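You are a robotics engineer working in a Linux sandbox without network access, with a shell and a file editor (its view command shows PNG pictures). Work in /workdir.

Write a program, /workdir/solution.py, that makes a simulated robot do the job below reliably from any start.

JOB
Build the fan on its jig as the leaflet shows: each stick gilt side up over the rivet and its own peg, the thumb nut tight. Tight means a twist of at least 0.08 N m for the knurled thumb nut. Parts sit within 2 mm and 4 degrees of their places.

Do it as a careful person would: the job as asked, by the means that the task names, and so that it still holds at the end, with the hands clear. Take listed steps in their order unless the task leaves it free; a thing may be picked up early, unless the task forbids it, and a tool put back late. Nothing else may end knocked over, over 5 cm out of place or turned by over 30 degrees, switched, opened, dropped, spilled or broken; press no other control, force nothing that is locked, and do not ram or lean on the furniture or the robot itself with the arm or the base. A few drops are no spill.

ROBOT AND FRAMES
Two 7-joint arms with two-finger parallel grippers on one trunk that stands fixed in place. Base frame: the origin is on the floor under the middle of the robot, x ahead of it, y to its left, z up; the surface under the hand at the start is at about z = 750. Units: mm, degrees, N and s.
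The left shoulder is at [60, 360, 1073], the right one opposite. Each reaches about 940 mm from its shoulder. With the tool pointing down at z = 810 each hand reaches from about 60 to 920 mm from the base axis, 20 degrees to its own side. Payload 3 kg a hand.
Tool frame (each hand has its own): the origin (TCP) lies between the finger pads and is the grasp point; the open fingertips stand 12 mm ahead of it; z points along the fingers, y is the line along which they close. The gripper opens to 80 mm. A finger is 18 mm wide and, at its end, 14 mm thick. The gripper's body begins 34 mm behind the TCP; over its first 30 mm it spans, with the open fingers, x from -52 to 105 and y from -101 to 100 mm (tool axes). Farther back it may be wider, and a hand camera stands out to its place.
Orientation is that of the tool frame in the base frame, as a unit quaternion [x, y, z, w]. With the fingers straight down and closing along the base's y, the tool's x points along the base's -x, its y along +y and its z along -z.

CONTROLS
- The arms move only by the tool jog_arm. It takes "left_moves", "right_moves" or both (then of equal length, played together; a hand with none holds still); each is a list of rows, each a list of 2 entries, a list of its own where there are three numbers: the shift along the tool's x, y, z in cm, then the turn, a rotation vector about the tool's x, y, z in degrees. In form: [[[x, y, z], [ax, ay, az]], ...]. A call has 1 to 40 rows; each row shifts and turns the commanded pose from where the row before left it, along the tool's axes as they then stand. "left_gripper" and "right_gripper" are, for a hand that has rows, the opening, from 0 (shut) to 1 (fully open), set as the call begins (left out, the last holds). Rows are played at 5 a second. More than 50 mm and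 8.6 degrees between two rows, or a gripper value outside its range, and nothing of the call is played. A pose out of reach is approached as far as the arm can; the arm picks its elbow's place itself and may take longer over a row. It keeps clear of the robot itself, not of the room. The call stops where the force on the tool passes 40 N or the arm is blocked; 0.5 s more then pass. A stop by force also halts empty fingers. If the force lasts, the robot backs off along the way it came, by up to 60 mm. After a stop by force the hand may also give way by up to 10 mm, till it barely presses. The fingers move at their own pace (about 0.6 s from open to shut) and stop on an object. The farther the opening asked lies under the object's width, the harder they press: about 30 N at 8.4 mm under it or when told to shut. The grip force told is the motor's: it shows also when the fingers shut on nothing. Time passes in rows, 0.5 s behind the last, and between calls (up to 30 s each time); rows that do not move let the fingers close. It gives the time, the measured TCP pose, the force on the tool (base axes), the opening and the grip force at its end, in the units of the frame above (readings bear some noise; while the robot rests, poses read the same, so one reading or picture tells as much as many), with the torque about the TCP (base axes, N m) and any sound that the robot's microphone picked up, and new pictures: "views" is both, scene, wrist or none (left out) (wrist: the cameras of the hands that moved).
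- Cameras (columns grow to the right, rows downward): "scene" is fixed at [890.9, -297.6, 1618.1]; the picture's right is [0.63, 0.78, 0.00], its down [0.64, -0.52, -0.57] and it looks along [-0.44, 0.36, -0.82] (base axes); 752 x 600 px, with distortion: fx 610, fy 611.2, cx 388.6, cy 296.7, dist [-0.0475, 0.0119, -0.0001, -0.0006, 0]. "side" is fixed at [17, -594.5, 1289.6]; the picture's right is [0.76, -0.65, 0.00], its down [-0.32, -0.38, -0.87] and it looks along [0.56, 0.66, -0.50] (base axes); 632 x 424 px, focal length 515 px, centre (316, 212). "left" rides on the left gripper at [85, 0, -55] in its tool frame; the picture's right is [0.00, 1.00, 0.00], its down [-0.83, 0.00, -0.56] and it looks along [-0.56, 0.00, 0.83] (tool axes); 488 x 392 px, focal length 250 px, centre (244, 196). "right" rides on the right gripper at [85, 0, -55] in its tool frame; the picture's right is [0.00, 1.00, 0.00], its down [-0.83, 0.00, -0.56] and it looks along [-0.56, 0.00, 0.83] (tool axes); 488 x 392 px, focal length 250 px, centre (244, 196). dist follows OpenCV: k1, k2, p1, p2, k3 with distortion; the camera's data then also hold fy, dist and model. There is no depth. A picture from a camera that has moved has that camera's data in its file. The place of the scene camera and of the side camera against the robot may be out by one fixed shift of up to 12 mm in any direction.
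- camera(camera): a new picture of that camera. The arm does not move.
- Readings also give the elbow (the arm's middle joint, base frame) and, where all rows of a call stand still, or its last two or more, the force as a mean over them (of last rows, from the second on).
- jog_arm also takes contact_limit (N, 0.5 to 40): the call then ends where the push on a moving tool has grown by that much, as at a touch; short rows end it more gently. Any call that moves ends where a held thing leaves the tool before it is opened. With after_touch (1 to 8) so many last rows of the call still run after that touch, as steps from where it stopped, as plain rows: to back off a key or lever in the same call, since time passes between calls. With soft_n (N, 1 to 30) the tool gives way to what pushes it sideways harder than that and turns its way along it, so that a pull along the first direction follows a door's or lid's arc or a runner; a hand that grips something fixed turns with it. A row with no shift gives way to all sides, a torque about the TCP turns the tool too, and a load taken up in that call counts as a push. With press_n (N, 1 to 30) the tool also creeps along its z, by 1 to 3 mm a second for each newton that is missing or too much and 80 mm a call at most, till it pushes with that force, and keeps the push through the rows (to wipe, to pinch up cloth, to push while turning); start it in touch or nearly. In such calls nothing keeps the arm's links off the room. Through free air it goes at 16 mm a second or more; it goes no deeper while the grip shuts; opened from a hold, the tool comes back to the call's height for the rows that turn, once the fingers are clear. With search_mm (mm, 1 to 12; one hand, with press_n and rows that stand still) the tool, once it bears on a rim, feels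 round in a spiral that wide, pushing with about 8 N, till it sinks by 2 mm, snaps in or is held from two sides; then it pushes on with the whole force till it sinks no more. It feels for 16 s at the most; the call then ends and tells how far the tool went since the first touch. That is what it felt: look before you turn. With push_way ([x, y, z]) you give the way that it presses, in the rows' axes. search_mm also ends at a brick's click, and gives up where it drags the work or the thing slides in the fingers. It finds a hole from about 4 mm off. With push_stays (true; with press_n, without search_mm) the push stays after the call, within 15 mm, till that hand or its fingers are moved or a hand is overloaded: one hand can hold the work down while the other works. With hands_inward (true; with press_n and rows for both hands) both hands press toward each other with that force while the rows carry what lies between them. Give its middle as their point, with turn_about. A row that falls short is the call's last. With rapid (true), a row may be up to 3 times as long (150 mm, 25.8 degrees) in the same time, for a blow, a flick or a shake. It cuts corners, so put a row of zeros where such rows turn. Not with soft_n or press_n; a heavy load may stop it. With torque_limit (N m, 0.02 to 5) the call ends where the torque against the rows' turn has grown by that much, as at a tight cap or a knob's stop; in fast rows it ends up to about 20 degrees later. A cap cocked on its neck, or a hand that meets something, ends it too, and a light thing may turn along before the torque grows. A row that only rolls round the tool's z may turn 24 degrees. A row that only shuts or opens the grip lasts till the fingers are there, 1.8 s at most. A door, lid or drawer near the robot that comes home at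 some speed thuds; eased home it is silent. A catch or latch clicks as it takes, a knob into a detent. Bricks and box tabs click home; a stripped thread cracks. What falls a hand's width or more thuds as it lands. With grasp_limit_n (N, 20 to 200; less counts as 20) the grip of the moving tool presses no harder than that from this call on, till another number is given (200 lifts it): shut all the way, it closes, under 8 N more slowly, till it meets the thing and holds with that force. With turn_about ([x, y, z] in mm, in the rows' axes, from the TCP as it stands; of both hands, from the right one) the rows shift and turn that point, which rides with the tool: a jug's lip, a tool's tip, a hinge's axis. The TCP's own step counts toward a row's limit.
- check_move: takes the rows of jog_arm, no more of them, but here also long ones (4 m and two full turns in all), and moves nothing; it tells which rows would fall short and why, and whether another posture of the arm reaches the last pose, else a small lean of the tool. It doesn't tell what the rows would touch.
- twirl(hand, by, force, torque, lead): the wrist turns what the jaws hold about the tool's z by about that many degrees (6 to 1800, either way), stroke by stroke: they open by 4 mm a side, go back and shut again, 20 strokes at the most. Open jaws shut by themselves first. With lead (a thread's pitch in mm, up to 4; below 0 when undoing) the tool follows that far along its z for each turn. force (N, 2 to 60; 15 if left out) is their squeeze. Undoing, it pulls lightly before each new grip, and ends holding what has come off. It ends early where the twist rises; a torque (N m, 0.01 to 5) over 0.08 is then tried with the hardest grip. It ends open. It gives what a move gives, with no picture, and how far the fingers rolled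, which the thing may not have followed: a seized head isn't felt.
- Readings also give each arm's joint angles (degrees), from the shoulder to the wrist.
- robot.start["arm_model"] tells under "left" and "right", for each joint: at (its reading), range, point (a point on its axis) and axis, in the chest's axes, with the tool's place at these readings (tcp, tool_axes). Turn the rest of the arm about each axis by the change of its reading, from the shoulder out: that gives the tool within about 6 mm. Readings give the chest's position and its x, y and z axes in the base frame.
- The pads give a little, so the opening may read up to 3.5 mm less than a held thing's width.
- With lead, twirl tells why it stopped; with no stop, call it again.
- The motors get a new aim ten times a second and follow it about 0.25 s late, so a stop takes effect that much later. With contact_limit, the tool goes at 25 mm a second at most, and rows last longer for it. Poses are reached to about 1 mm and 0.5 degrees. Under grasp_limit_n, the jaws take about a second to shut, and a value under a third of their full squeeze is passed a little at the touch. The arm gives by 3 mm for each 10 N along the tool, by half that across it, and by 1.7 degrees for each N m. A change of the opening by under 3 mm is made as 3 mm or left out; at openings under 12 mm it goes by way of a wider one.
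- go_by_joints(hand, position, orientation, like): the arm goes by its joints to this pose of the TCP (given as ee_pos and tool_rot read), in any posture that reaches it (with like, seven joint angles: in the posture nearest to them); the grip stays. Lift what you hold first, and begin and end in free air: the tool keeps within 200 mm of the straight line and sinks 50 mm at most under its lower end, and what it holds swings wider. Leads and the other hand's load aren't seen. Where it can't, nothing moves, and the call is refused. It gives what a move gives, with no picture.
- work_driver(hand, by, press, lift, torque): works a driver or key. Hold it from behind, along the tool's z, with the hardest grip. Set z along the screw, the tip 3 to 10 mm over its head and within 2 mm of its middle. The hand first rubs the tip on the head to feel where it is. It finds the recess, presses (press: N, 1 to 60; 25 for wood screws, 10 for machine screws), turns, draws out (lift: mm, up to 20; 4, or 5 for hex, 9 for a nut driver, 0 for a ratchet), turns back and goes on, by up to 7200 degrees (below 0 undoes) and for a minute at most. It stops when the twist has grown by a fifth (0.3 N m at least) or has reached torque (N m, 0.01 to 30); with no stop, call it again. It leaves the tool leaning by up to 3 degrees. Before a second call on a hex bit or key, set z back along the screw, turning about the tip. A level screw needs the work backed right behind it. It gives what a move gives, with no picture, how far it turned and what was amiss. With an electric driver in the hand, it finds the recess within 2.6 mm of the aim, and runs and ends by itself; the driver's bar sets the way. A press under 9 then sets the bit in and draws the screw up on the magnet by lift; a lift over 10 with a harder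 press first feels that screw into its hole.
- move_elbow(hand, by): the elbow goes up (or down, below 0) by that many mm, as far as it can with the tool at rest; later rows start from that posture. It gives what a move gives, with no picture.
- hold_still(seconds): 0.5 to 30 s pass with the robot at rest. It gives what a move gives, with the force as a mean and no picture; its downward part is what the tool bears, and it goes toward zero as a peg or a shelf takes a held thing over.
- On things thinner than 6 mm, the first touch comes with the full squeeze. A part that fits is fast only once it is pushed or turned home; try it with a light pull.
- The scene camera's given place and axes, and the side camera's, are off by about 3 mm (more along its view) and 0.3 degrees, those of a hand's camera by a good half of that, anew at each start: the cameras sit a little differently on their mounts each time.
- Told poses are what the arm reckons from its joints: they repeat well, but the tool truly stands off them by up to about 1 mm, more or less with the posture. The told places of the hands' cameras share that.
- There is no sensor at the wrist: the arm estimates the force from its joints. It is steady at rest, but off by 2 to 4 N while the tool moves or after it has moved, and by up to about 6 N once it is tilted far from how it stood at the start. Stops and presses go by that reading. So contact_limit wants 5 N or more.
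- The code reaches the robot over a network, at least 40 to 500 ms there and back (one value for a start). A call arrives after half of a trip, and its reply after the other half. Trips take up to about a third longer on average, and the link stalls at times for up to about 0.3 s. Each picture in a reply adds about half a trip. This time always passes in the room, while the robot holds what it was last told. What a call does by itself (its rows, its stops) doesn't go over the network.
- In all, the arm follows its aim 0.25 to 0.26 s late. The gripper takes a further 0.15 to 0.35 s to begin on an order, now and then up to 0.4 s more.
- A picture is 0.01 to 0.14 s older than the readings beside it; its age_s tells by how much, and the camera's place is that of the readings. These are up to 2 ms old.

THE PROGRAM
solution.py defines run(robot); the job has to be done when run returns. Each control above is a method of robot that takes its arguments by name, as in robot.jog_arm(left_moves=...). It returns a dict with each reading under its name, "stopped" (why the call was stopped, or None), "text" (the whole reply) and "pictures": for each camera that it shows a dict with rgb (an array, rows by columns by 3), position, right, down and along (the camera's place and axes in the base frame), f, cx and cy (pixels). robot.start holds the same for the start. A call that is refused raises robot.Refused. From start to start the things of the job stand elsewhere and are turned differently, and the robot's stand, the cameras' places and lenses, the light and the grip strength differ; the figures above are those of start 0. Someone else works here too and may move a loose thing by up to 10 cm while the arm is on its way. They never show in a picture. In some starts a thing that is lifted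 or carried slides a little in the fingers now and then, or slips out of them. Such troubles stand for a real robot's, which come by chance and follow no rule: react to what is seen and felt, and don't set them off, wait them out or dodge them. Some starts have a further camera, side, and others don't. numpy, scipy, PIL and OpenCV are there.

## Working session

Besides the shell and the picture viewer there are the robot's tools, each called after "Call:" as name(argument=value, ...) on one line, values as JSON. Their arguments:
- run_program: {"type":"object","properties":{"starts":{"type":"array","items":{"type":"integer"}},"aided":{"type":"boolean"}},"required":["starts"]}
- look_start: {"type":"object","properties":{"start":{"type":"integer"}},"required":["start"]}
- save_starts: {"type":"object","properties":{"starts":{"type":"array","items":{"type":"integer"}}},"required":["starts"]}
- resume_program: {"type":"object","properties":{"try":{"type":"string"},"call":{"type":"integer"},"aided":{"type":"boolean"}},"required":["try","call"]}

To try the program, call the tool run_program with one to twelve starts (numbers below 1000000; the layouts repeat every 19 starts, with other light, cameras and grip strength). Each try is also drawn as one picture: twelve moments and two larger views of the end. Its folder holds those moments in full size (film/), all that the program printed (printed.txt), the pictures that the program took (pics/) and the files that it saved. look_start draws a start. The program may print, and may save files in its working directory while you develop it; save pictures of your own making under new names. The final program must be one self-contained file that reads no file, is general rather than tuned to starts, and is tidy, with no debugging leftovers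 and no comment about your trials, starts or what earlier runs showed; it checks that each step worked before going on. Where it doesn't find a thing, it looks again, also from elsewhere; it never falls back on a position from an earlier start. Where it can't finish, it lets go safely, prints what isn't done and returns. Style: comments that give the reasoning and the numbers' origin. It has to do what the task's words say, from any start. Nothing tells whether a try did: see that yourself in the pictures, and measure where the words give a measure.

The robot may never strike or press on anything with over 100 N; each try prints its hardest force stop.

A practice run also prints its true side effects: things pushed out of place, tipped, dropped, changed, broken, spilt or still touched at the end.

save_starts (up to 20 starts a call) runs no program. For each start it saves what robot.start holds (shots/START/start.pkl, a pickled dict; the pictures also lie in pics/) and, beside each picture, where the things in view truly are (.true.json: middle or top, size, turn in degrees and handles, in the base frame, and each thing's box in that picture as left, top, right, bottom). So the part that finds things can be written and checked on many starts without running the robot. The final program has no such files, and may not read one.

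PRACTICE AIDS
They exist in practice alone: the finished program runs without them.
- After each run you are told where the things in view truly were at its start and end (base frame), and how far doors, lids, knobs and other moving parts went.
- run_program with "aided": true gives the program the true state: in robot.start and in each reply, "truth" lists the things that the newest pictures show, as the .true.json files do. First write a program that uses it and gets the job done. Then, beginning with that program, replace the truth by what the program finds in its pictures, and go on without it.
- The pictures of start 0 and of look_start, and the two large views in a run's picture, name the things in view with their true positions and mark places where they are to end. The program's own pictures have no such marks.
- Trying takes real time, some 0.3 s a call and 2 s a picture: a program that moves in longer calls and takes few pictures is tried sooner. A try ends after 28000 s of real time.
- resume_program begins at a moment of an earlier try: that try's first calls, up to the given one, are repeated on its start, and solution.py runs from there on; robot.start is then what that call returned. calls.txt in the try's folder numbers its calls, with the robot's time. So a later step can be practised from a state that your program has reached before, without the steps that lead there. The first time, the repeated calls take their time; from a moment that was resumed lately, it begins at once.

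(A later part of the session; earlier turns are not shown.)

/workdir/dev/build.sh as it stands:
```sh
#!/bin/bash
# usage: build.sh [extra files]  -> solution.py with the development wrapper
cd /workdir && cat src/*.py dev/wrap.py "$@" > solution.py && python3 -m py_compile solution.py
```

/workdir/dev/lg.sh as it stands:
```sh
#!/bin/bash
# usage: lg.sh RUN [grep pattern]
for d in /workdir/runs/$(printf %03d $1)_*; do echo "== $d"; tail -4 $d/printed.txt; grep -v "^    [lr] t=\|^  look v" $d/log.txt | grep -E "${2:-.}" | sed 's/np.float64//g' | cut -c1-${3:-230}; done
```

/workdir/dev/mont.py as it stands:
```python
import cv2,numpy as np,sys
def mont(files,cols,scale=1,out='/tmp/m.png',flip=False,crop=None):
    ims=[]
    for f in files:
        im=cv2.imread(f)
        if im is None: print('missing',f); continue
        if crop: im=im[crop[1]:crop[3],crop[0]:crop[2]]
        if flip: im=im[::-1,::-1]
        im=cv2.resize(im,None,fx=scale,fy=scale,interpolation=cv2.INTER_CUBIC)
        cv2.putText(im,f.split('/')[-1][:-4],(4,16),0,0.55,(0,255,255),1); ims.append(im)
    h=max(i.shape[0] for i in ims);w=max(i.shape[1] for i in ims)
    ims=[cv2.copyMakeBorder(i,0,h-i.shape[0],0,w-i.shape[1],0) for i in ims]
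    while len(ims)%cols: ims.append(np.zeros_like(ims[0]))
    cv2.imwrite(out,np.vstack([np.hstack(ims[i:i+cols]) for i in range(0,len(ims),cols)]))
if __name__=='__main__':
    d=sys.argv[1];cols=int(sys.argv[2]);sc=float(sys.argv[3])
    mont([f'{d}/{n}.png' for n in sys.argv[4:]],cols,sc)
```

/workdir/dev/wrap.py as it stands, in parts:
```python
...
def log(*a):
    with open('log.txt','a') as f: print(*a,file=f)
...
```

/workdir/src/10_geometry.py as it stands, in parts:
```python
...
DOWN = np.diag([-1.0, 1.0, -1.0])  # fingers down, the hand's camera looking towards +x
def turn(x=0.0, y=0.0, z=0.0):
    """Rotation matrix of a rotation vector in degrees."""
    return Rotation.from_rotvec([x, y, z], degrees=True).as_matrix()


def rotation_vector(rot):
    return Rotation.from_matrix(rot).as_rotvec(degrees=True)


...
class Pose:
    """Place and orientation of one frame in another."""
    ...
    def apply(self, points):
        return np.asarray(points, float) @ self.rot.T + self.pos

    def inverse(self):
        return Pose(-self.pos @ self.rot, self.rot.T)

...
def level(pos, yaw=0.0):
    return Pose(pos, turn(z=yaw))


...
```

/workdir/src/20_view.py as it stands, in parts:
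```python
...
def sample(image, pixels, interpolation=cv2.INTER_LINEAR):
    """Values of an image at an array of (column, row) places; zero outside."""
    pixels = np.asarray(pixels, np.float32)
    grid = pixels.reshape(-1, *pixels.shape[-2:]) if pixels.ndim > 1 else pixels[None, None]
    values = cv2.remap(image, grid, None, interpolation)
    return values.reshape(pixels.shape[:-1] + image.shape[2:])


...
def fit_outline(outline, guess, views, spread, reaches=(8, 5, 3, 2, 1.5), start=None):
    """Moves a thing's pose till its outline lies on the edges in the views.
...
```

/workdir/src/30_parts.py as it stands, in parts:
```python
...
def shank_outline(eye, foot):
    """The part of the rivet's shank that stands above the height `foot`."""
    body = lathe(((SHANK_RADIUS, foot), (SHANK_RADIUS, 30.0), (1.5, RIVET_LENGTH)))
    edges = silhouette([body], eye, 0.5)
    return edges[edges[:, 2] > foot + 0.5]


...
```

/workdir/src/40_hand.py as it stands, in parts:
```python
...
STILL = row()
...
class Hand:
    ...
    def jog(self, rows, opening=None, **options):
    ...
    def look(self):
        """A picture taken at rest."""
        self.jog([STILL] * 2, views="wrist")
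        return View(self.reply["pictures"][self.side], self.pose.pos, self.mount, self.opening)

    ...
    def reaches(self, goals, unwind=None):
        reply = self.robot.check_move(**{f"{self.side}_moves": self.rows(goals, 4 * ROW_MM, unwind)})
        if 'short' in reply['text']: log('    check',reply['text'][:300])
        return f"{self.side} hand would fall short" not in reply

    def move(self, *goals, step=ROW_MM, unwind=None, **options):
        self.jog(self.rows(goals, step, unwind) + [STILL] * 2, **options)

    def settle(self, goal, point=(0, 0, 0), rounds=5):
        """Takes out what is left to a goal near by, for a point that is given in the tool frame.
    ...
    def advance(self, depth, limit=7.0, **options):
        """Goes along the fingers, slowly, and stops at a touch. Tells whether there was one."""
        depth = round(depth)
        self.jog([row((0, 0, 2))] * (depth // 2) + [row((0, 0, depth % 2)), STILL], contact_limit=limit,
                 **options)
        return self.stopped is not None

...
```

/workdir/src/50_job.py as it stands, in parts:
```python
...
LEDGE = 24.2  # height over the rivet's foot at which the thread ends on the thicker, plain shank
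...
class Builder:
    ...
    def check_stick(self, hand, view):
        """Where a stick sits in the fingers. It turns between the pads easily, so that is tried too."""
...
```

```bash
cd /workdir; grep -n "" runs/026_start3/calls.txt | sed -n 44,60p | cut -c1-150; grep -E "SURVEY|  jig|rivet [12]|held|look v01[2-5]" runs/026_start3/log.txt | head -20 | cut -c1-420; grep -B12 -A3 "look v014" runs/026_start3/log.txt | cut -c1-200; tail -12 runs/026_start3/log.txt | cut -c1-220; python3 dev/mont.py runs/026_start3 2 1.5 v013 v014 v027 v028
```

```text
44:44 79.7 s jog_arm
45:45 81.0 s jog_arm
46:46 82.0 s jog_arm
47:47 83.3 s jog_arm
48:48 84.5 s jog_arm
49:49 85.7 s jog_arm
50:50 87.5 s jog_arm
51:51 88.7 s jog_arm
52:52 89.9 s jog_arm
53:53 91.0 s jog_arm
54:54 92.2 s jog_arm
55:55 93.4 s jog_arm
56:56 94.6 s jog_arm
57:57 95.6 s jog_arm
58:58 96.9 s jog_arm
59:59 98.1 s jog_arm
60:60 99.2 s jog_arm
SURVEY (468.01,50.11,758.66) yaw -0.04 tilt 0.02 (412.99,50.18,760.84) yaw -0.04 tilt 0.04 ['red', 'blue', 'green', 'yellow', 'teal', 'guard', 'purple', 'guard', 'orange'] [array([350.13,  89.48, 765.5 ]), array([320.41, 206.96, 765.5 ])] [array([ 84.18,  -1.04, -55.64]), array([ 84.47,  -0.52, -54.74])]
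  held (-0.75,0.02,27.22) yaw 45.39 tilt 178.54 -> (-1.24,-0.09,27.65) yaw 45.75 tilt 178.34 0.97
  jig (413.13,50.19,760.01) yaw 0.13 tilt 0.13 0.98
  jig (413.25,50.14,760.18) yaw 0.11 tilt 0.12 0.86
  look v012
  look v013
  held [44.29 -0.07  7.57] [-0.33  0.43  0.03] 0.98
  look v014
  held [44.32 -0.04  7.65] [-0.1   0.37  0.01] 0.97
  jig (413.39,50.26,759.72) yaw 0.05 tilt 0.18 0.9
  rivet 1 [-1.02  0.57  0.8 ] 0.89
  rivet 1 [-0.16 -0.17  0.01] 0.68
  rivet 2 [-0.17  0.33 -0.69] 0.8
  look v015
  held [44.34  0.03  7.54] [-0.47  0.44 -0.  ] 0.93
  held [44.38  0.06  6.65] [-0.6   1.91 -0.02] 0.93
  held [44.22  0.08  6.17] [-0.19  2.81 -0.07] 0.96
  held [44.32 -0.03  5.72] [-0.43  3.19  0.03] 0.92
  held [44.24  0.02  5.46] [-0.37  3.71 -0.03] 0.92
  held [44.19  0.04  5.13] [-0.24  4.36 -0.03] 0.89
  look v012
STICK guard left (372.79,264.95,771.79) yaw 90.07 tilt 0.14 0.94
    l t=70.5 [373.4 309.3 792.4] h 90.4 sw [ 0.32 -0.16] w 32.3 gf 0.1 f [ 0.9 -1.4 -0.5] q7 97.7 
    l t=72.3 [373.4 309.1 779.7] h 90.4 sw [ 0.32 -0.16] w 32.3 gf 0.1 f [ 0.4 -0.7  0.4] q7 96.9 
    l t=74.5 [373.4 309.1 779.7] h 90.4 sw [ 0.32 -0.16] w 13.5 gf 33.1 f [ 0.5 -0.6  0.4] q7 96.9 
    l t=75.9 [373.1 309.2 789.2] h 90.4 sw [ 0.32 -0.16] w 13.5 gf 32.8 f [ 1.1 -0.7 -1. ] q7 97.3 
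    l t=78.7 [433.5 133.  824.9] h 56.3 sw [ 0.25 -0.26] w 13.5 gf 33.2 f [ 1.8 -0.9 -0.1] q7 90.5 
    l t=79.7 [433.5 133.  824.9] h 56.3 sw [ 0.25 -0.26] w 13.5 gf 33.2 f [ 1.9 -0.9  0. ] q7 90.5 
  look v013
  held [44.29 -0.07  7.57] [-0.33  0.43  0.03] 0.98
    l t=81.0 [445.3  97.9 823.8] h 55.9 sw [ 0.29 -0.67] w 13.5 gf 33.0 f [ 1.5  0.5 -0.3] q7 94.3 
    l t=82.0 [445.3  97.9 823.9] h 55.9 sw [ 0.29 -0.67] w 13.5 gf 33.1 f [ 1.6  0.5 -0.3] q7 94.3 
  look v014
  held [44.32 -0.04  7.65] [-0.1   0.37  0.01] 0.97
  jig (413.39,50.26,759.72) yaw 0.05 tilt 0.18 0.9
  rivet 1 [-1.02  0.57  0.8 ] 0.89
    l t=198.6 [436.9  86.  808. ] h 56.0 sw [  0.14 -10.99] w 13.5 gf 32.7 f [ 1.4 -1.7  0.5] q7 114.9 
  look v027
  held [43.68 -0.01  0.96] [ 0.17 10.9  -0.05] 0.94
TRIAL 0 12 27 want [ 0.  -0.5] pre [-0.49 -0.16  0.44] aimed [-0.22  0.09 -1.26] now [-0.1   0.14 -1.18] rivet [-0.55 -0.04] 0.85 pitch 0.09 yaw 0.1
    l t=201.2 [436.9  86.2 790.2] h 56.1 sw [  0.08 -10.83] w 13.5 gf 33.2 f [ 1.6 -0.5  0.8] q7 107.6 
    l t=203.4 [436.9  86.3 790.2] h 56.1 sw [  0.08 -10.83] w 26.4 gf 0.0 f [ 1.6 -0.5  0.8] q7 107.6 
    l t=205.1 [436.8  85.8 829.6] h 56.1 sw [  0.08 -10.83] w 26.4 gf 0.1 f [0.9 1.5 1. ] q7 107.7 
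    l t=206.1 [436.8  85.9 829.6] h 56.1 sw [  0.08 -10.83] w 26.4 gf 0.0 f [0.9 1.5 0.9] q7 107.7 
  look v028
LAID 0 (-2.41,0.51,3.35) yaw -0.10 tilt 0.46 2.28 0.91
  TRUE fan guard stick [459.0, 119.0, 779.0] 56.0 0 [778.0, 780.0]
  TRUE fan guard stick [473.0, -246.0, 770.0] -90.0 0 [769.0, 771.0]
```

View /tmp/m.png

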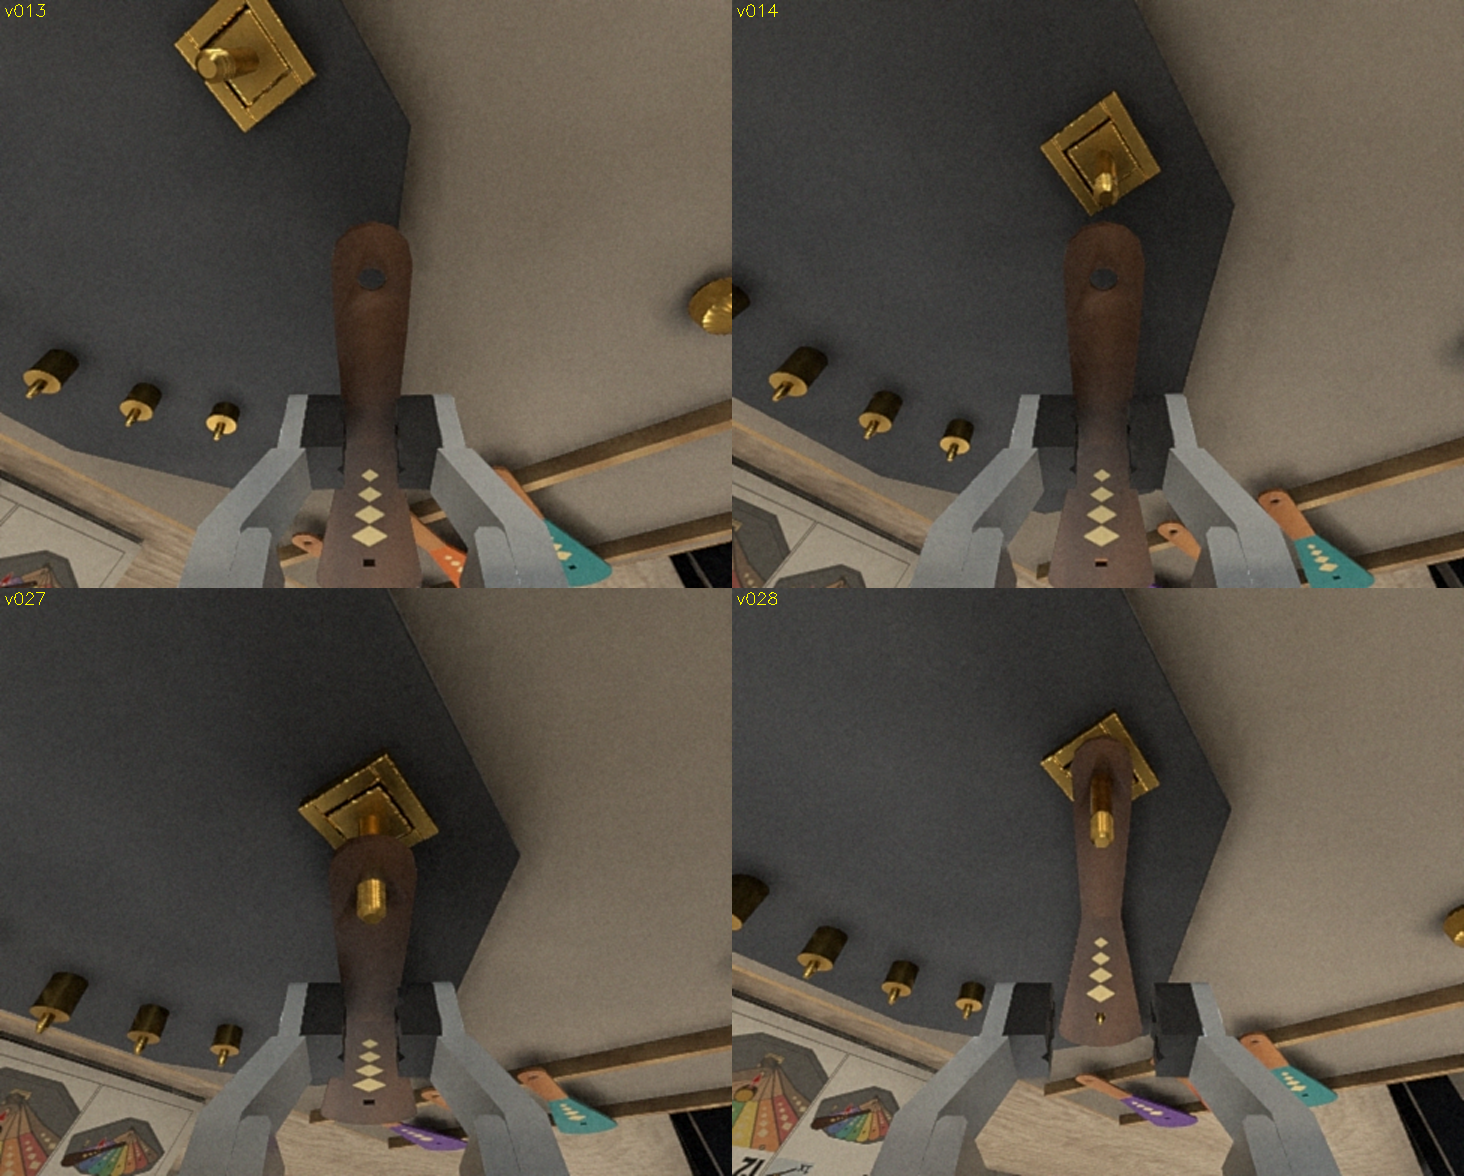

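```bash
cd /workdir; cat > dev/x9.py <<'E'
PLAN=[(17,17,1.3,1.3),(17,17,1.3,1.3),(15,15,1.3,1.3),(17,17,1.8,1.8),(17,0,1.3,0),(17,0,1.3,0),(19,19,1.3,1.3),(17,17,1.0,1.0),(13,13,1.3,1.3),(17,-17,1.3,-1.3),(17,17,2.3,2.3)]
def run(robot):
    B=Builder(robot); H=B.hands[0]; H.mount=np.array([84.18,-1.04,-55.64])
    jig=level((413.39,50.26,759.72),0.05)
    held=Pose((44.32,-0.04,7.65),DOWN@turn(-0.1,0.37,0.01)); H.load='guard',held
    rivet=Pose((413.0,50.4,jig.pos[2]+14)); T=level((*rivet.pos[:2],rivet.pos[2]+LEDGE),56)
    def at(b,th=0,ph=0,px=0,py=0):
        return T@Pose((-px,-py,b+1),turn(y=-th)@turn(x=ph))@Pose((0,0,1))@held.inverse()
    def see(tag):
        nonlocal held
        v=H.look(); before=held; held=B.check_stick(H,v); now=v.tool@held
        r2,s2=fit_outline(lambda e:shank_outline(e,now.pos[2]-rivet.pos[2]+1.5),rivet,[v],(1.5,1.5,.05,.05,.05,.05),(6,4,2,1.5))
        log('SEE',tag,v.n,'mid',(T.inverse()@now).apply((0,0,-1))-(0,0,1),'rivet',(T.inverse()@r2).pos[:2],round(s2,2),'slip',rotation_vector(before.rot.T@held.rot),'f',H.force)
    H.move(at(10)); H.settle(at(10),held.pos,2); H.advance(6,6)
    see('level')
    for th,ph,px,py in PLAN:
        log('PLAN',th,ph,px,py)
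        path=[at(3.5,th*k,ph*k,px*k,py*k) for k in np.arange(1,7)/6]
        if not H.reaches(path): log('no reach'); continue
        H.move(*path)
        H.settle(path[-1],held.pos,1)
        see('tilted')
        H.move(at(-1.4,th,ph,px,py),step=1)
        see('down')
        H.move(*[at(-1.4-1.5*(1-k),th*k,ph*k,px*k,py*k) for k in np.arange(5,-1,-1)/6])
        see('flat')
        H.move(at(3.5),step=2)
        if rotation_vector(DOWN@held.rot)[1]>25: break
E
dev/build.sh dev/x9.py
```

```text
(no output)
```

Call:
resume_program(try="runs/026_start3", call=46, aided=true)

```text
start 3: the program crashed; ended at 88 s after 5 calls; force stops 0; side effects: fan stick0 is still touched; picture: runs/027_start3/film.png
truly, at the start (base frame, mm): fan jig middle [493.0, 50.0, 780.0], turned -90.0 degrees; fan rivet middle [350.0, 96.0, 775.0], turned -46.0 degrees; fan guard stick middle [373.0, 347.0, 770.0], turned 90.0 degrees; red fan stick middle [538.0, -246.0, 770.0], turned -90.0 degrees; orange fan stick middle [503.0, 347.0, 770.0], turned 90.0 degrees; yellow fan stick middle [343.0, -246.0, 770.0], turned -90.0 degrees; green fan stick middle [603.0, -246.0, 770.0], turned -90.0 degrees; teal fan stick middle [438.0, 347.0, 770.0], turned 90.0 degrees; blue fan stick middle [408.0, -246.0, 770.0], turned -90.0 degrees; purple fan stick middle [568.0, 347.0, 770.0], turned 90.0 degrees; fan guard stick middle [473.0, -246.0, 770.0], turned -90.0 degrees; knurled thumb nut middle [321.0, 207.0, 766.0], turned 154.0 degrees; fan leaflet middle [782.0, 14.0, 883.0], turned -93.0 degrees; fan kit board middle [468.0, 50.0, 759.0], turned -90.0 degrees
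truly, at the end (base frame, mm): fan jig middle [493.0, 50.0, 780.0], turned -90.0 degrees; fan rivet middle [413.0, 51.0, 789.0], turned 0.0 degrees; fan guard stick middle [460.0, 118.0, 801.0], turned 56.0 degrees; red fan stick middle [538.0, -246.0, 770.0], turned -90.0 degrees; orange fan stick middle [503.0, 347.0, 770.0], turned 90.0 degrees; yellow fan stick middle [343.0, -246.0, 770.0], turned -90.0 degrees; green fan stick middle [603.0, -246.0, 770.0], turned -90.0 degrees; teal fan stick middle [438.0, 347.0, 770.0], turned 90.0 degrees; blue fan stick middle [408.0, -246.0, 770.0], turned -90.0 degrees; purple fan stick middle [568.0, 347.0, 770.0], turned 90.0 degrees; fan guard stick middle [473.0, -246.0, 770.0], turned -90.0 degrees; knurled thumb nut middle [321.0, 207.0, 766.0], turned 154.0 degrees; fan kit board middle [468.0, 50.0, 759.0], turned -90.0 degrees; fan leaflet middle [782.0, 14.0, 883.0], turned -93.0 degrees; petal sieve middle [441.0, 189.0, 436.0], turned -90.0 degrees; alembic kit board middle [553.0, 84.0, 433.0], turned -90.0 degrees
Traceback (most recent call last):
  File "solution.py", line 1469, in run
    see('level')
    ~~~^^^^^^^^^
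  File "solution.py", line 1466, in see
    r2,s2=fit_outline(lambda e:shank_outline(e,now.pos[2]-rivet.pos[2]+1.5),rivet,[v],(1.5,1.5,.05,.05,.05,.05),(6,4,2,1.5))
          ~~~~~~~~~~~^^^^^^^^^^^^^^^^^^^^^^^^^^^^^^^^^^^^^^^^^^^^^^^^^^^^^^^^^^^^^^^^^^^^^^^^^^^^^^^^^^^^^^^^^^^^^^^^^^^^^^^
  File "solution.py", line 315, in fit_outline
    shown = view.shows(pixels + 2 * normals) & view.shows(pixels - 2 * normals)
            ~~~~~~~~~~^^^^^^^^^^^^^^^^^^^^^^
  File "solution.py", line 147, in shows
    return sample(self.free, pixels, cv2.INTER_NEAREST) > 0
           ~~~~~~^^^^^^^^^^^^^^^^^^^^^^^^^^^^^^^^^^^^^^
  File "solution.py", line 153, in sample
    grid = pixels.reshape(-1, *pixels.shape[-2:]) if pixels.ndim > 1 else pixels[None, None]
           ~~~~~~~~~~~~~~^^^^^^^^^^^^^^^^^^^^^^^^
ValueError: cannot reshape array of size 0 into shape (0,2)
```

```bash
cd /workdir; dev/lg.sh 27 'SEE|PLAN|reach|check' 200 | grep -v "^ *File\|raise\|\^\^" | sed 's/  */ /g'
```

```text
== /workdir/runs/027_start3
 grid = pixels.reshape(-1, *pixels.shape[-2:]) if pixels.ndim > 1 else pixels[None, None]
ValueError: cannot reshape array of size 0 into shape (0,2)
```

```bash
cd /workdir; python3 - <<'E'
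p='src/20_view.py'; s=open(p).read()
old='''    pixels = np.asarray(pixels, np.float32)
    grid = pixels.reshape(-1, *pixels.shape[-2:]) if pixels.ndim > 1 else pixels[None, None]
    values = cv2.remap(image, grid, None, interpolation)
'''
new='''    pixels = np.asarray(pixels, np.float32)
    if not pixels.size:
        return np.zeros(pixels.shape[:-1] + image.shape[2:])
    values = cv2.remap(image, pixels.reshape(-1, *pixels.shape[-2:]), None, interpolation)
'''
assert old in s; open(p,'w').write(s.replace(old,new))
E
sed -i 's/now.pos\[2\]-rivet.pos\[2\]+1.5)/min(29,now.pos[2]-rivet.pos[2]+1.0))/' dev/x9.py; dev/build.sh dev/x9.py
```

```text
(no output)
```

Call:
resume_program(try="runs/026_start3", call=46, aided=true)

```text
start 3: the program ran to its end; ended at 226 s after 102 calls; force stops 0; side effects: fan stick0 is still touched; picture: runs/028_start3/film.png
truly, at the start (base frame, mm): fan jig middle [493.0, 50.0, 780.0], turned -90.0 degrees; fan rivet middle [350.0, 96.0, 775.0], turned -46.0 degrees; fan guard stick middle [373.0, 347.0, 770.0], turned 90.0 degrees; red fan stick middle [538.0, -246.0, 770.0], turned -90.0 degrees; orange fan stick middle [503.0, 347.0, 770.0], turned 90.0 degrees; yellow fan stick middle [343.0, -246.0, 770.0], turned -90.0 degrees; green fan stick middle [603.0, -246.0, 770.0], turned -90.0 degrees; teal fan stick middle [438.0, 347.0, 770.0], turned 90.0 degrees; blue fan stick middle [408.0, -246.0, 770.0], turned -90.0 degrees; purple fan stick middle [568.0, 347.0, 770.0], turned 90.0 degrees; fan guard stick middle [473.0, -246.0, 770.0], turned -90.0 degrees; knurled thumb nut middle [321.0, 207.0, 766.0], turned 154.0 degrees; fan leaflet middle [782.0, 14.0, 883.0], turned -93.0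 degrees; fan kit board middle [468.0, 50.0, 759.0], turned -90.0 degrees
truly, at the end (base frame, mm): fan jig middle [493.0, 50.0, 780.0], turned -90.0 degrees; fan rivet middle [413.0, 50.0, 789.0], turned 0.0 degrees; fan guard stick middle [459.0, 118.0, 802.0], turned 56.0 degrees; red fan stick middle [538.0, -246.0, 770.0], turned -90.0 degrees; orange fan stick middle [503.0, 347.0, 770.0], turned 90.0 degrees; yellow fan stick middle [343.0, -246.0, 770.0], turned -90.0 degrees; green fan stick middle [603.0, -246.0, 770.0], turned -90.0 degrees; teal fan stick middle [438.0, 347.0, 770.0], turned 90.0 degrees; blue fan stick middle [408.0, -246.0, 770.0], turned -90.0 degrees; purple fan stick middle [568.0, 347.0, 770.0], turned 90.0 degrees; fan guard stick middle [473.0, -246.0, 770.0], turned -90.0 degrees; knurled thumb nut middle [321.0, 207.0, 766.0], turned 154.0 degrees; fan kit board middle [468.0, 50.0, 759.0], turned -90.0 degrees; fan leaflet middle [782.0, 14.0, 883.0], turned -93.0 degrees; petal sieve middle [441.0, 189.0, 436.0], turned -90.0 degrees; alembic kit board middle [553.0, 84.0, 433.0], turned -90.0 degrees
```

```bash
cd /workdir; dev/lg.sh 28 'SEE|PLAN|reach|check' 200 | grep -v "^ *File\|raise\|\^\^" | sed 's/  */ /g'
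```

```text
== /workdir/runs/028_start3
SEE level 1 mid [-0.63 0.3 4.85] rivet [-0.52 0.65] 0.94 slip [-0.3 0.21 0.03] f [ 2.2 -0.6 -0.7]
PLAN 17 17 1.3 1.3
SEE tilted 2 mid [-2.59 -0.36 3.03] rivet [-2.19 -0.58] 1.0 slip [-0.03 -0.13 -0.04] f [0.8 0.2 0. ]
SEE down 3 mid [-1. -1.4 -0.75] rivet [-0.47 -1.05] 1.0 slip [0.04 0.07 0.03] f [ 0.3 -0.5 1.1]
SEE flat 4 mid [ 0.84 0.37 -3.46] rivet [-0.14 0.59] 0.93 slip [ 0.07 0.04 -0.02] f [ 1.1 0.6 -0.3]
PLAN 17 17 1.3 1.3
SEE tilted 5 mid [-3.38 -1.95 3.94] rivet [-2.72 -1.53] 1.0 slip [-0.08 -0.06 0.02] f [ 0.4 -0.2 -1.4]
SEE down 6 mid [-1.08 -1.83 -1.31] rivet [-0.48 -1.55] 1.0 slip [ 0.17 0.03 -0.03] f [-0.4 -0.9 -0.4]
SEE flat 7 mid [-0.18 0.21 -3.16] rivet [-0.42 0.19] 1.0 slip [ 0.05 -0.09 -0. ] f [ 2.4 -0.1 0.4]
PLAN 15 15 1.3 1.3
SEE tilted 8 mid [-2.17 -0.04 3.73] rivet [-1.7 -0.31] 0.88 slip [ 0.28 0.23 -0.06] f [ 2.2 -0.1 0. ]
SEE down 9 mid [-0.89 -2.13 -0.8 ] rivet [-0.06 -1.77] 1.0 slip [-0.04 0.02 0.01] f [ 0.8 -0.1 1.3]
SEE flat 10 mid [ 0.38 0.17 -4.45] rivet [0.31 0.3 ] 0.94 slip [-0.3 -0.27 0.05] f [ 1.3 -2. -0.9]
PLAN 17 17 1.8 1.8
SEE tilted 11 mid [-1.79 -2.6 2.58] rivet [-1.23 -2.21] 0.94 slip [-0.05 0.07 0.01] f [-0.1 -0.2 0. ]
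SEE down 12 mid [-2.24 -1.52 -0.5 ] rivet [-2.04 -1.27] 0.92 slip [0.15 0.1 0.01] f [ 0.7 -0.5 0.7]
SEE flat 13 mid [ 0.24 -0.23 -3.02] rivet [-0.36 -0.22] 1.0 slip [-0.24 -0.13 -0.01] f [ 1.8 -0.4 -0.8]
PLAN 17 0 1.3 0
SEE tilted 14 mid [-0.92 1.16 3.94] rivet [-1.06 0.61] 1.0 slip [-0.22 -0.03 -0. ] f [ 0.4 -0.1 -0.7]
SEE down 15 mid [-0.27 0.34 -1.09] rivet [-1.1 -0.01] 0.92 slip [0.71 0.09 0.01] f [ 0.3 -0.5 0.8]
SEE flat 16 mid [-0.43 -0.86 -2.48] rivet [-0.36 -0.44] 1.0 slip [-0.28 0.01 0.02] f [ 2.6 -0.7 0.1]
PLAN 17 0 1.3 0
SEE tilted 17 mid [-1.14 0.17 3.24] rivet [-0.94 -0.4 ] 1.0 slip [-0.01 -0.09 -0.05] f [ 0.3 -1.1 -0.7]
SEE down 18 mid [-0.37 -0.2 -1.37] rivet [-1.46 -0.31] 0.92 slip [0.13 0.05 0.04] f [ 0.7 -0.3 0.1]
SEE flat 19 mid [-0.03 -0.01 -2.48] rivet [-0.61 -0.04] 1.0 slip [ 0.01 0.19 -0.01] f [ 0.9 -0.8 1.4]
PLAN 19 19 1.3 1.3
SEE tilted 20 mid [-2.11 -1.25 3.32] rivet [-2.01 -1.17] 1.0 slip [-0.45 -0.15 -0.02] f [-0.1 -0.9 0.8]
SEE down 21 mid [-1.78 -2.08 -1.83] rivet [-1.73 -1.91] 1.0 slip [-0.13 0. 0.03] f [ 0.1 -0.2 1.2]
SEE flat 22 mid [ 0.64 0.28 -3.58] rivet [-0.73 -0. ] 1.0 slip [ 0.36 0.09 -0. ] f [ 0.1 -0.9 1. ]
PLAN 17 17 1.0 1.0
SEE tilted 23 mid [-1.71 -2.04 3.97] rivet [-1.24 -1.58] 1.0 slip [ 0.02 -0.02 -0.06] f [ 0.3 -0.7 -0.8]
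SEE down 24 mid [-1.45 -0.07 -1.35] rivet [-1.33 0.23] 0.89 slip [ 0.06 -0.04 0.02] f [ 0.5 -0.3 0.3]
SEE flat 25 mid [ 0.29 -0.57 -3.11] rivet [ 0.13 -0.1 ] 1.0 slip [ 0.08 -0.01 0.03] f [ 0.2 -1.2 -1. ]
PLAN 13 13 1.3 1.3
SEE tilted 26 mid [-1.49 -1.49 3.7 ] rivet [-1.06 -1.09] 1.0 slip [ 0.41 0.14 -0.08] f [0.1 0.4 0. ]
SEE down 27 mid [-2.45 -1.2 -1.69] rivet [-2.42 -1.36] 0.96 slip [-0.17 0.09 0.01] f [-0.1 0.3 0.9]
SEE flat 28 mid [ 0.38 0.38 -3.22] rivet [0.34 0.35] 1.0 slip [-0.46 -0.16 0.05] f [ 0.8 -0.9 -0.1]
PLAN 17 -17 1.3 -1.3
SEE tilted 29 mid [-0.99 1.85 3.57] rivet [-0.59 1.47] 0.94 slip [ 0.41 0.02 -0.02] f [ 0.8 -0.2 -1.3]
SEE down 30 mid [-1.36 1.72 -0.61] rivet [-1.3 1.49] 0.96 slip [-0.04 1.85 0.07] f [ 0.9 0.4 -0.7]
SEE flat 31 mid [-0.32 0.36 -2.71] rivet [-0.55 0.12] 0.89 slip [-0.16 -0.05 0.02] f [ 0.4 -0.4 -0.2]
PLAN 17 17 2.3 2.3
SEE tilted 32 mid [-2.95 -1.85 3.22] rivet [-2.14 -1.35] 0.94 slip [-0.2 -0.01 0.03] f [ 1.2 0.2 -0.4]
SEE down 33 mid [-2.5 -2.45 -1.37] rivet [-2.06 -2.23] 1.0 slip [-0.12 0.03 -0.01] f [ 0.8 -0.2 0. ]
SEE flat 34 mid [-0.04 0.33 -2.94] rivet [-0.15 -0.04] 0.93 slip [ 0.43 -0.01 -0.04] f [ 1.8 -0.4 -0.6]
```

```bash
cd /workdir; python3 - <<'E'
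s=open('dev/x9.py').read()
s=s.replace(s[:s.index('def run')],'PLAN=[(15,15,1.5,1.5),(15,-15,1.5,-1.5),(10,10,1.5,1.5),(15,0,1.5,0),(15,0,1.5,1.2),(15,15,0,0),(15,10,2,2),(15,15,.5,2.5),(15,15,2.5,.5)]*4\n')
a=s.index("        log('PLAN'"); b=s.index("        H.move(at(3.5),step=2)")
s=s[:a]+'''        path=[at(3.5,th*k,ph*k,px*k,py*k) for k in np.arange(1,7)/6]
        rows=H.rows(path+[at(3.5-4.9*k,th,ph,px,py) for k in np.arange(1,6)/5]+[at(-1.4-1.2*(1-k),th*k,ph*k,px*k,py*k) for k in np.arange(5,-1,-1)/6])
        H.jog(rows+[STILL]*2)
        see(str((th,ph,px,py)))
'''+s[b:]
s=s.replace("        H.move(at(3.5),step=2)","        H.move(at(3.5),step=2); H.settle(at(3.5),held.pos,1)")
open('dev/x9.py','w').write(s)
E
dev/build.sh dev/x9.py
```

```text
(no output)
```

Call:
resume_program(try="runs/026_start3", call=46, aided=true)

```text
start 3: the program ran to its end; ended at 284 s after 96 calls; force stops 0; side effects: fan stick0 is still touched; picture: runs/029_start3/film.png
truly, at the start (base frame, mm): fan jig middle [493.0, 50.0, 780.0], turned -90.0 degrees; fan rivet middle [350.0, 96.0, 775.0], turned -46.0 degrees; fan guard stick middle [373.0, 347.0, 770.0], turned 90.0 degrees; red fan stick middle [538.0, -246.0, 770.0], turned -90.0 degrees; orange fan stick middle [503.0, 347.0, 770.0], turned 90.0 degrees; yellow fan stick middle [343.0, -246.0, 770.0], turned -90.0 degrees; green fan stick middle [603.0, -246.0, 770.0], turned -90.0 degrees; teal fan stick middle [438.0, 347.0, 770.0], turned 90.0 degrees; blue fan stick middle [408.0, -246.0, 770.0], turned -90.0 degrees; purple fan stick middle [568.0, 347.0, 770.0], turned 90.0 degrees; fan guard stick middle [473.0, -246.0, 770.0], turned -90.0 degrees; knurled thumb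 nut middle [321.0, 207.0, 766.0], turned 154.0 degrees; fan leaflet middle [782.0, 14.0, 883.0], turned -93.0 degrees; fan kit board middle [468.0, 50.0, 759.0], turned -90.0 degrees
truly, at the end (base frame, mm): fan jig middle [493.0, 50.0, 780.0], turned -90.0 degrees; fan rivet middle [412.0, 48.0, 790.0], turned 0.0 degrees; fan guard stick middle [456.0, 114.0, 802.0], turned 56.0 degrees; red fan stick middle [538.0, -246.0, 770.0], turned -90.0 degrees; orange fan stick middle [503.0, 347.0, 770.0], turned 90.0 degrees; yellow fan stick middle [343.0, -246.0, 770.0], turned -90.0 degrees; green fan stick middle [603.0, -246.0, 770.0], turned -90.0 degrees; teal fan stick middle [438.0, 347.0, 770.0], turned 90.0 degrees; blue fan stick middle [408.0, -246.0, 770.0], turned -90.0 degrees; purple fan stick middle [568.0, 347.0, 770.0], turned 90.0 degrees; fan guard stick middle [473.0, -246.0, 770.0], turned -90.0 degrees; knurled thumb nut middle [321.0, 207.0, 766.0], turned 154.0 degrees; fan kit board middle [468.0, 50.0, 759.0], turned -90.0 degrees; fan leaflet middle [782.0, 14.0, 883.0], turned -93.0 degrees; petal sieve middle [441.0, 189.0, 436.0], turned -90.0 degrees; alembic kit board middle [553.0, 84.0, 433.0], turned -90.0 degrees
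```

```bash
cd /workdir; dev/lg.sh 29 'SEE|PLAN|reach|check' 200 | grep -v "^ *File\|raise\|\^\^" | sed 's/  */ /g; s/ f \[.*//' | sort -s -k2,5
```

```text
SEE (10, 10, 1.5, 1.5) 4 mid [-0.15 -0.51 -2.22] rivet [-0.54 -0.21] 0.96 slip [-0.06 0.15 -0.03]
SEE (10, 10, 1.5, 1.5) 13 mid [-0.39 -0.51 -2.34] rivet [-0.56 -0.31] 0.93 slip [-0.06 0.1 0.01]
SEE (10, 10, 1.5, 1.5) 22 mid [-0.36 0.21 -1.74] rivet [-0.62 -0.17] 0.93 slip [-0.4 0.07 0. ]
SEE (15, -15, 1.5, -1.5) 3 mid [-0.27 -0.31 -2.6 ] rivet [-0.12 0.12] 1.0 slip [ 0.15 -0.07 0.03]
SEE (15, -15, 1.5, -1.5) 12 mid [-0.02 0.13 -3.23] rivet [-0.45 -0.26] 0.97 slip [-0.03 -0.03 0.04]
SEE (15, -15, 1.5, -1.5) 21 mid [-0.17 -0.48 -4. ] rivet [-1.23 -0.32] 1.0 slip [-0.06 0.01 0.04]
SEE (15, 0, 1.5, 0) 5 mid [ 0.08 0.28 -2.87] rivet [-0.44 0.03] 0.89 slip [-0.04 0.65 0.06]
SEE (15, 0, 1.5, 0) 14 mid [-0.49 0.07 -2.46] rivet [-0.72 -0.07] 0.96 slip [-0.21 0.02 -0.02]
SEE (15, 0, 1.5, 0) 23 mid [ 0.07 -0.43 -3.58] rivet [-0.32 -0.37] 0.92 slip [ 0.45 -0.04 -0.1 ]
SEE (15, 0, 1.5, 1.2) 6 mid [-1.76 -0.48 -0.3 ] rivet [-1.32 -0.11] 0.95 slip [ 0.73 3.07 -0.05]
SEE (15, 0, 1.5, 1.2) 15 mid [ 0.33 -0.14 -0.56] rivet [ 0.28 -0.15] 1.0 slip [0.26 3.11 0.03]
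SEE (15, 0, 1.5, 1.2) 24 mid [ 3.08 0.03 -1.4 ] rivet [-0.83 -0.29] 1.0 slip [-0.08 2.11 0.08]
SEE (15, 10, 2, 2) 8 mid [-0.3 -0.19 -2.39] rivet [-0.81 -0.3 ] 0.96 slip [-0.19 1.1 -0.14]
SEE (15, 10, 2, 2) 17 mid [-0.44 -0.41 0.06] rivet [-0.83 -0.39] 0.86 slip [-0.11 3.42 -0.09]
SEE (15, 15, 0, 0) 7 mid [ 0.38 0.41 -0.48] rivet [0. 0.61] 0.95 slip [-0.62 3.31 -0.07]
SEE (15, 15, 0, 0) 16 mid [ 0.57 0.16 -0.7 ] rivet [0.13 0.17] 0.92 slip [ 0.2 2.37 -0.07]
SEE (15, 15, 0, 0) 25 mid [ 1.73 -0.41 -0.38] rivet [-2.36 -1.28] 0.92 slip [0.04 4.08 0.47]
SEE (15, 15, 0.5, 2.5) 9 mid [-0.34 -0.14 -3.42] rivet [-0.71 -0.49] 0.97 slip [0.2 0. 0.03]
SEE (15, 15, 0.5, 2.5) 18 mid [ 0.51 0.23 -2.48] rivet [0.27 0.46] 0.97 slip [-0.29 0.06 -0.01]
SEE (15, 15, 1.5, 1.5) 2 mid [-0.28 -1.18 -3.2 ] rivet [ 0.24 -1.08] 0.96 slip [ 0.16 -0.08 -0.02]
SEE (15, 15, 1.5, 1.5) 11 mid [ 0.12 -0.22 -1.96] rivet [-0.24 -0.33] 0.85 slip [-0.07 0.04 0.04]
SEE (15, 15, 1.5, 1.5) 20 mid [ 0.52 0.09 -2.95] rivet [0.51 0.57] 0.91 slip [-0.07 0.02 -0.12]
SEE (15, 15, 2.5, 0.5) 10 mid [ 0.28 -0.37 -2.26] rivet [0.19 0.05] 0.93 slip [ 0.16 -0.02 0.01]
SEE (15, 15, 2.5, 0.5) 19 mid [-0.04 0.09 0.19] rivet [-0.85 -0.02] 1.0 slip [-0.06 3.16 0.12]
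== /workdir/runs/029_start3
SEE level 1 mid [0.54 0.52 3.91] rivet [0.26 0.93] 1.0 slip [-0.4 0.15 0.02]
```

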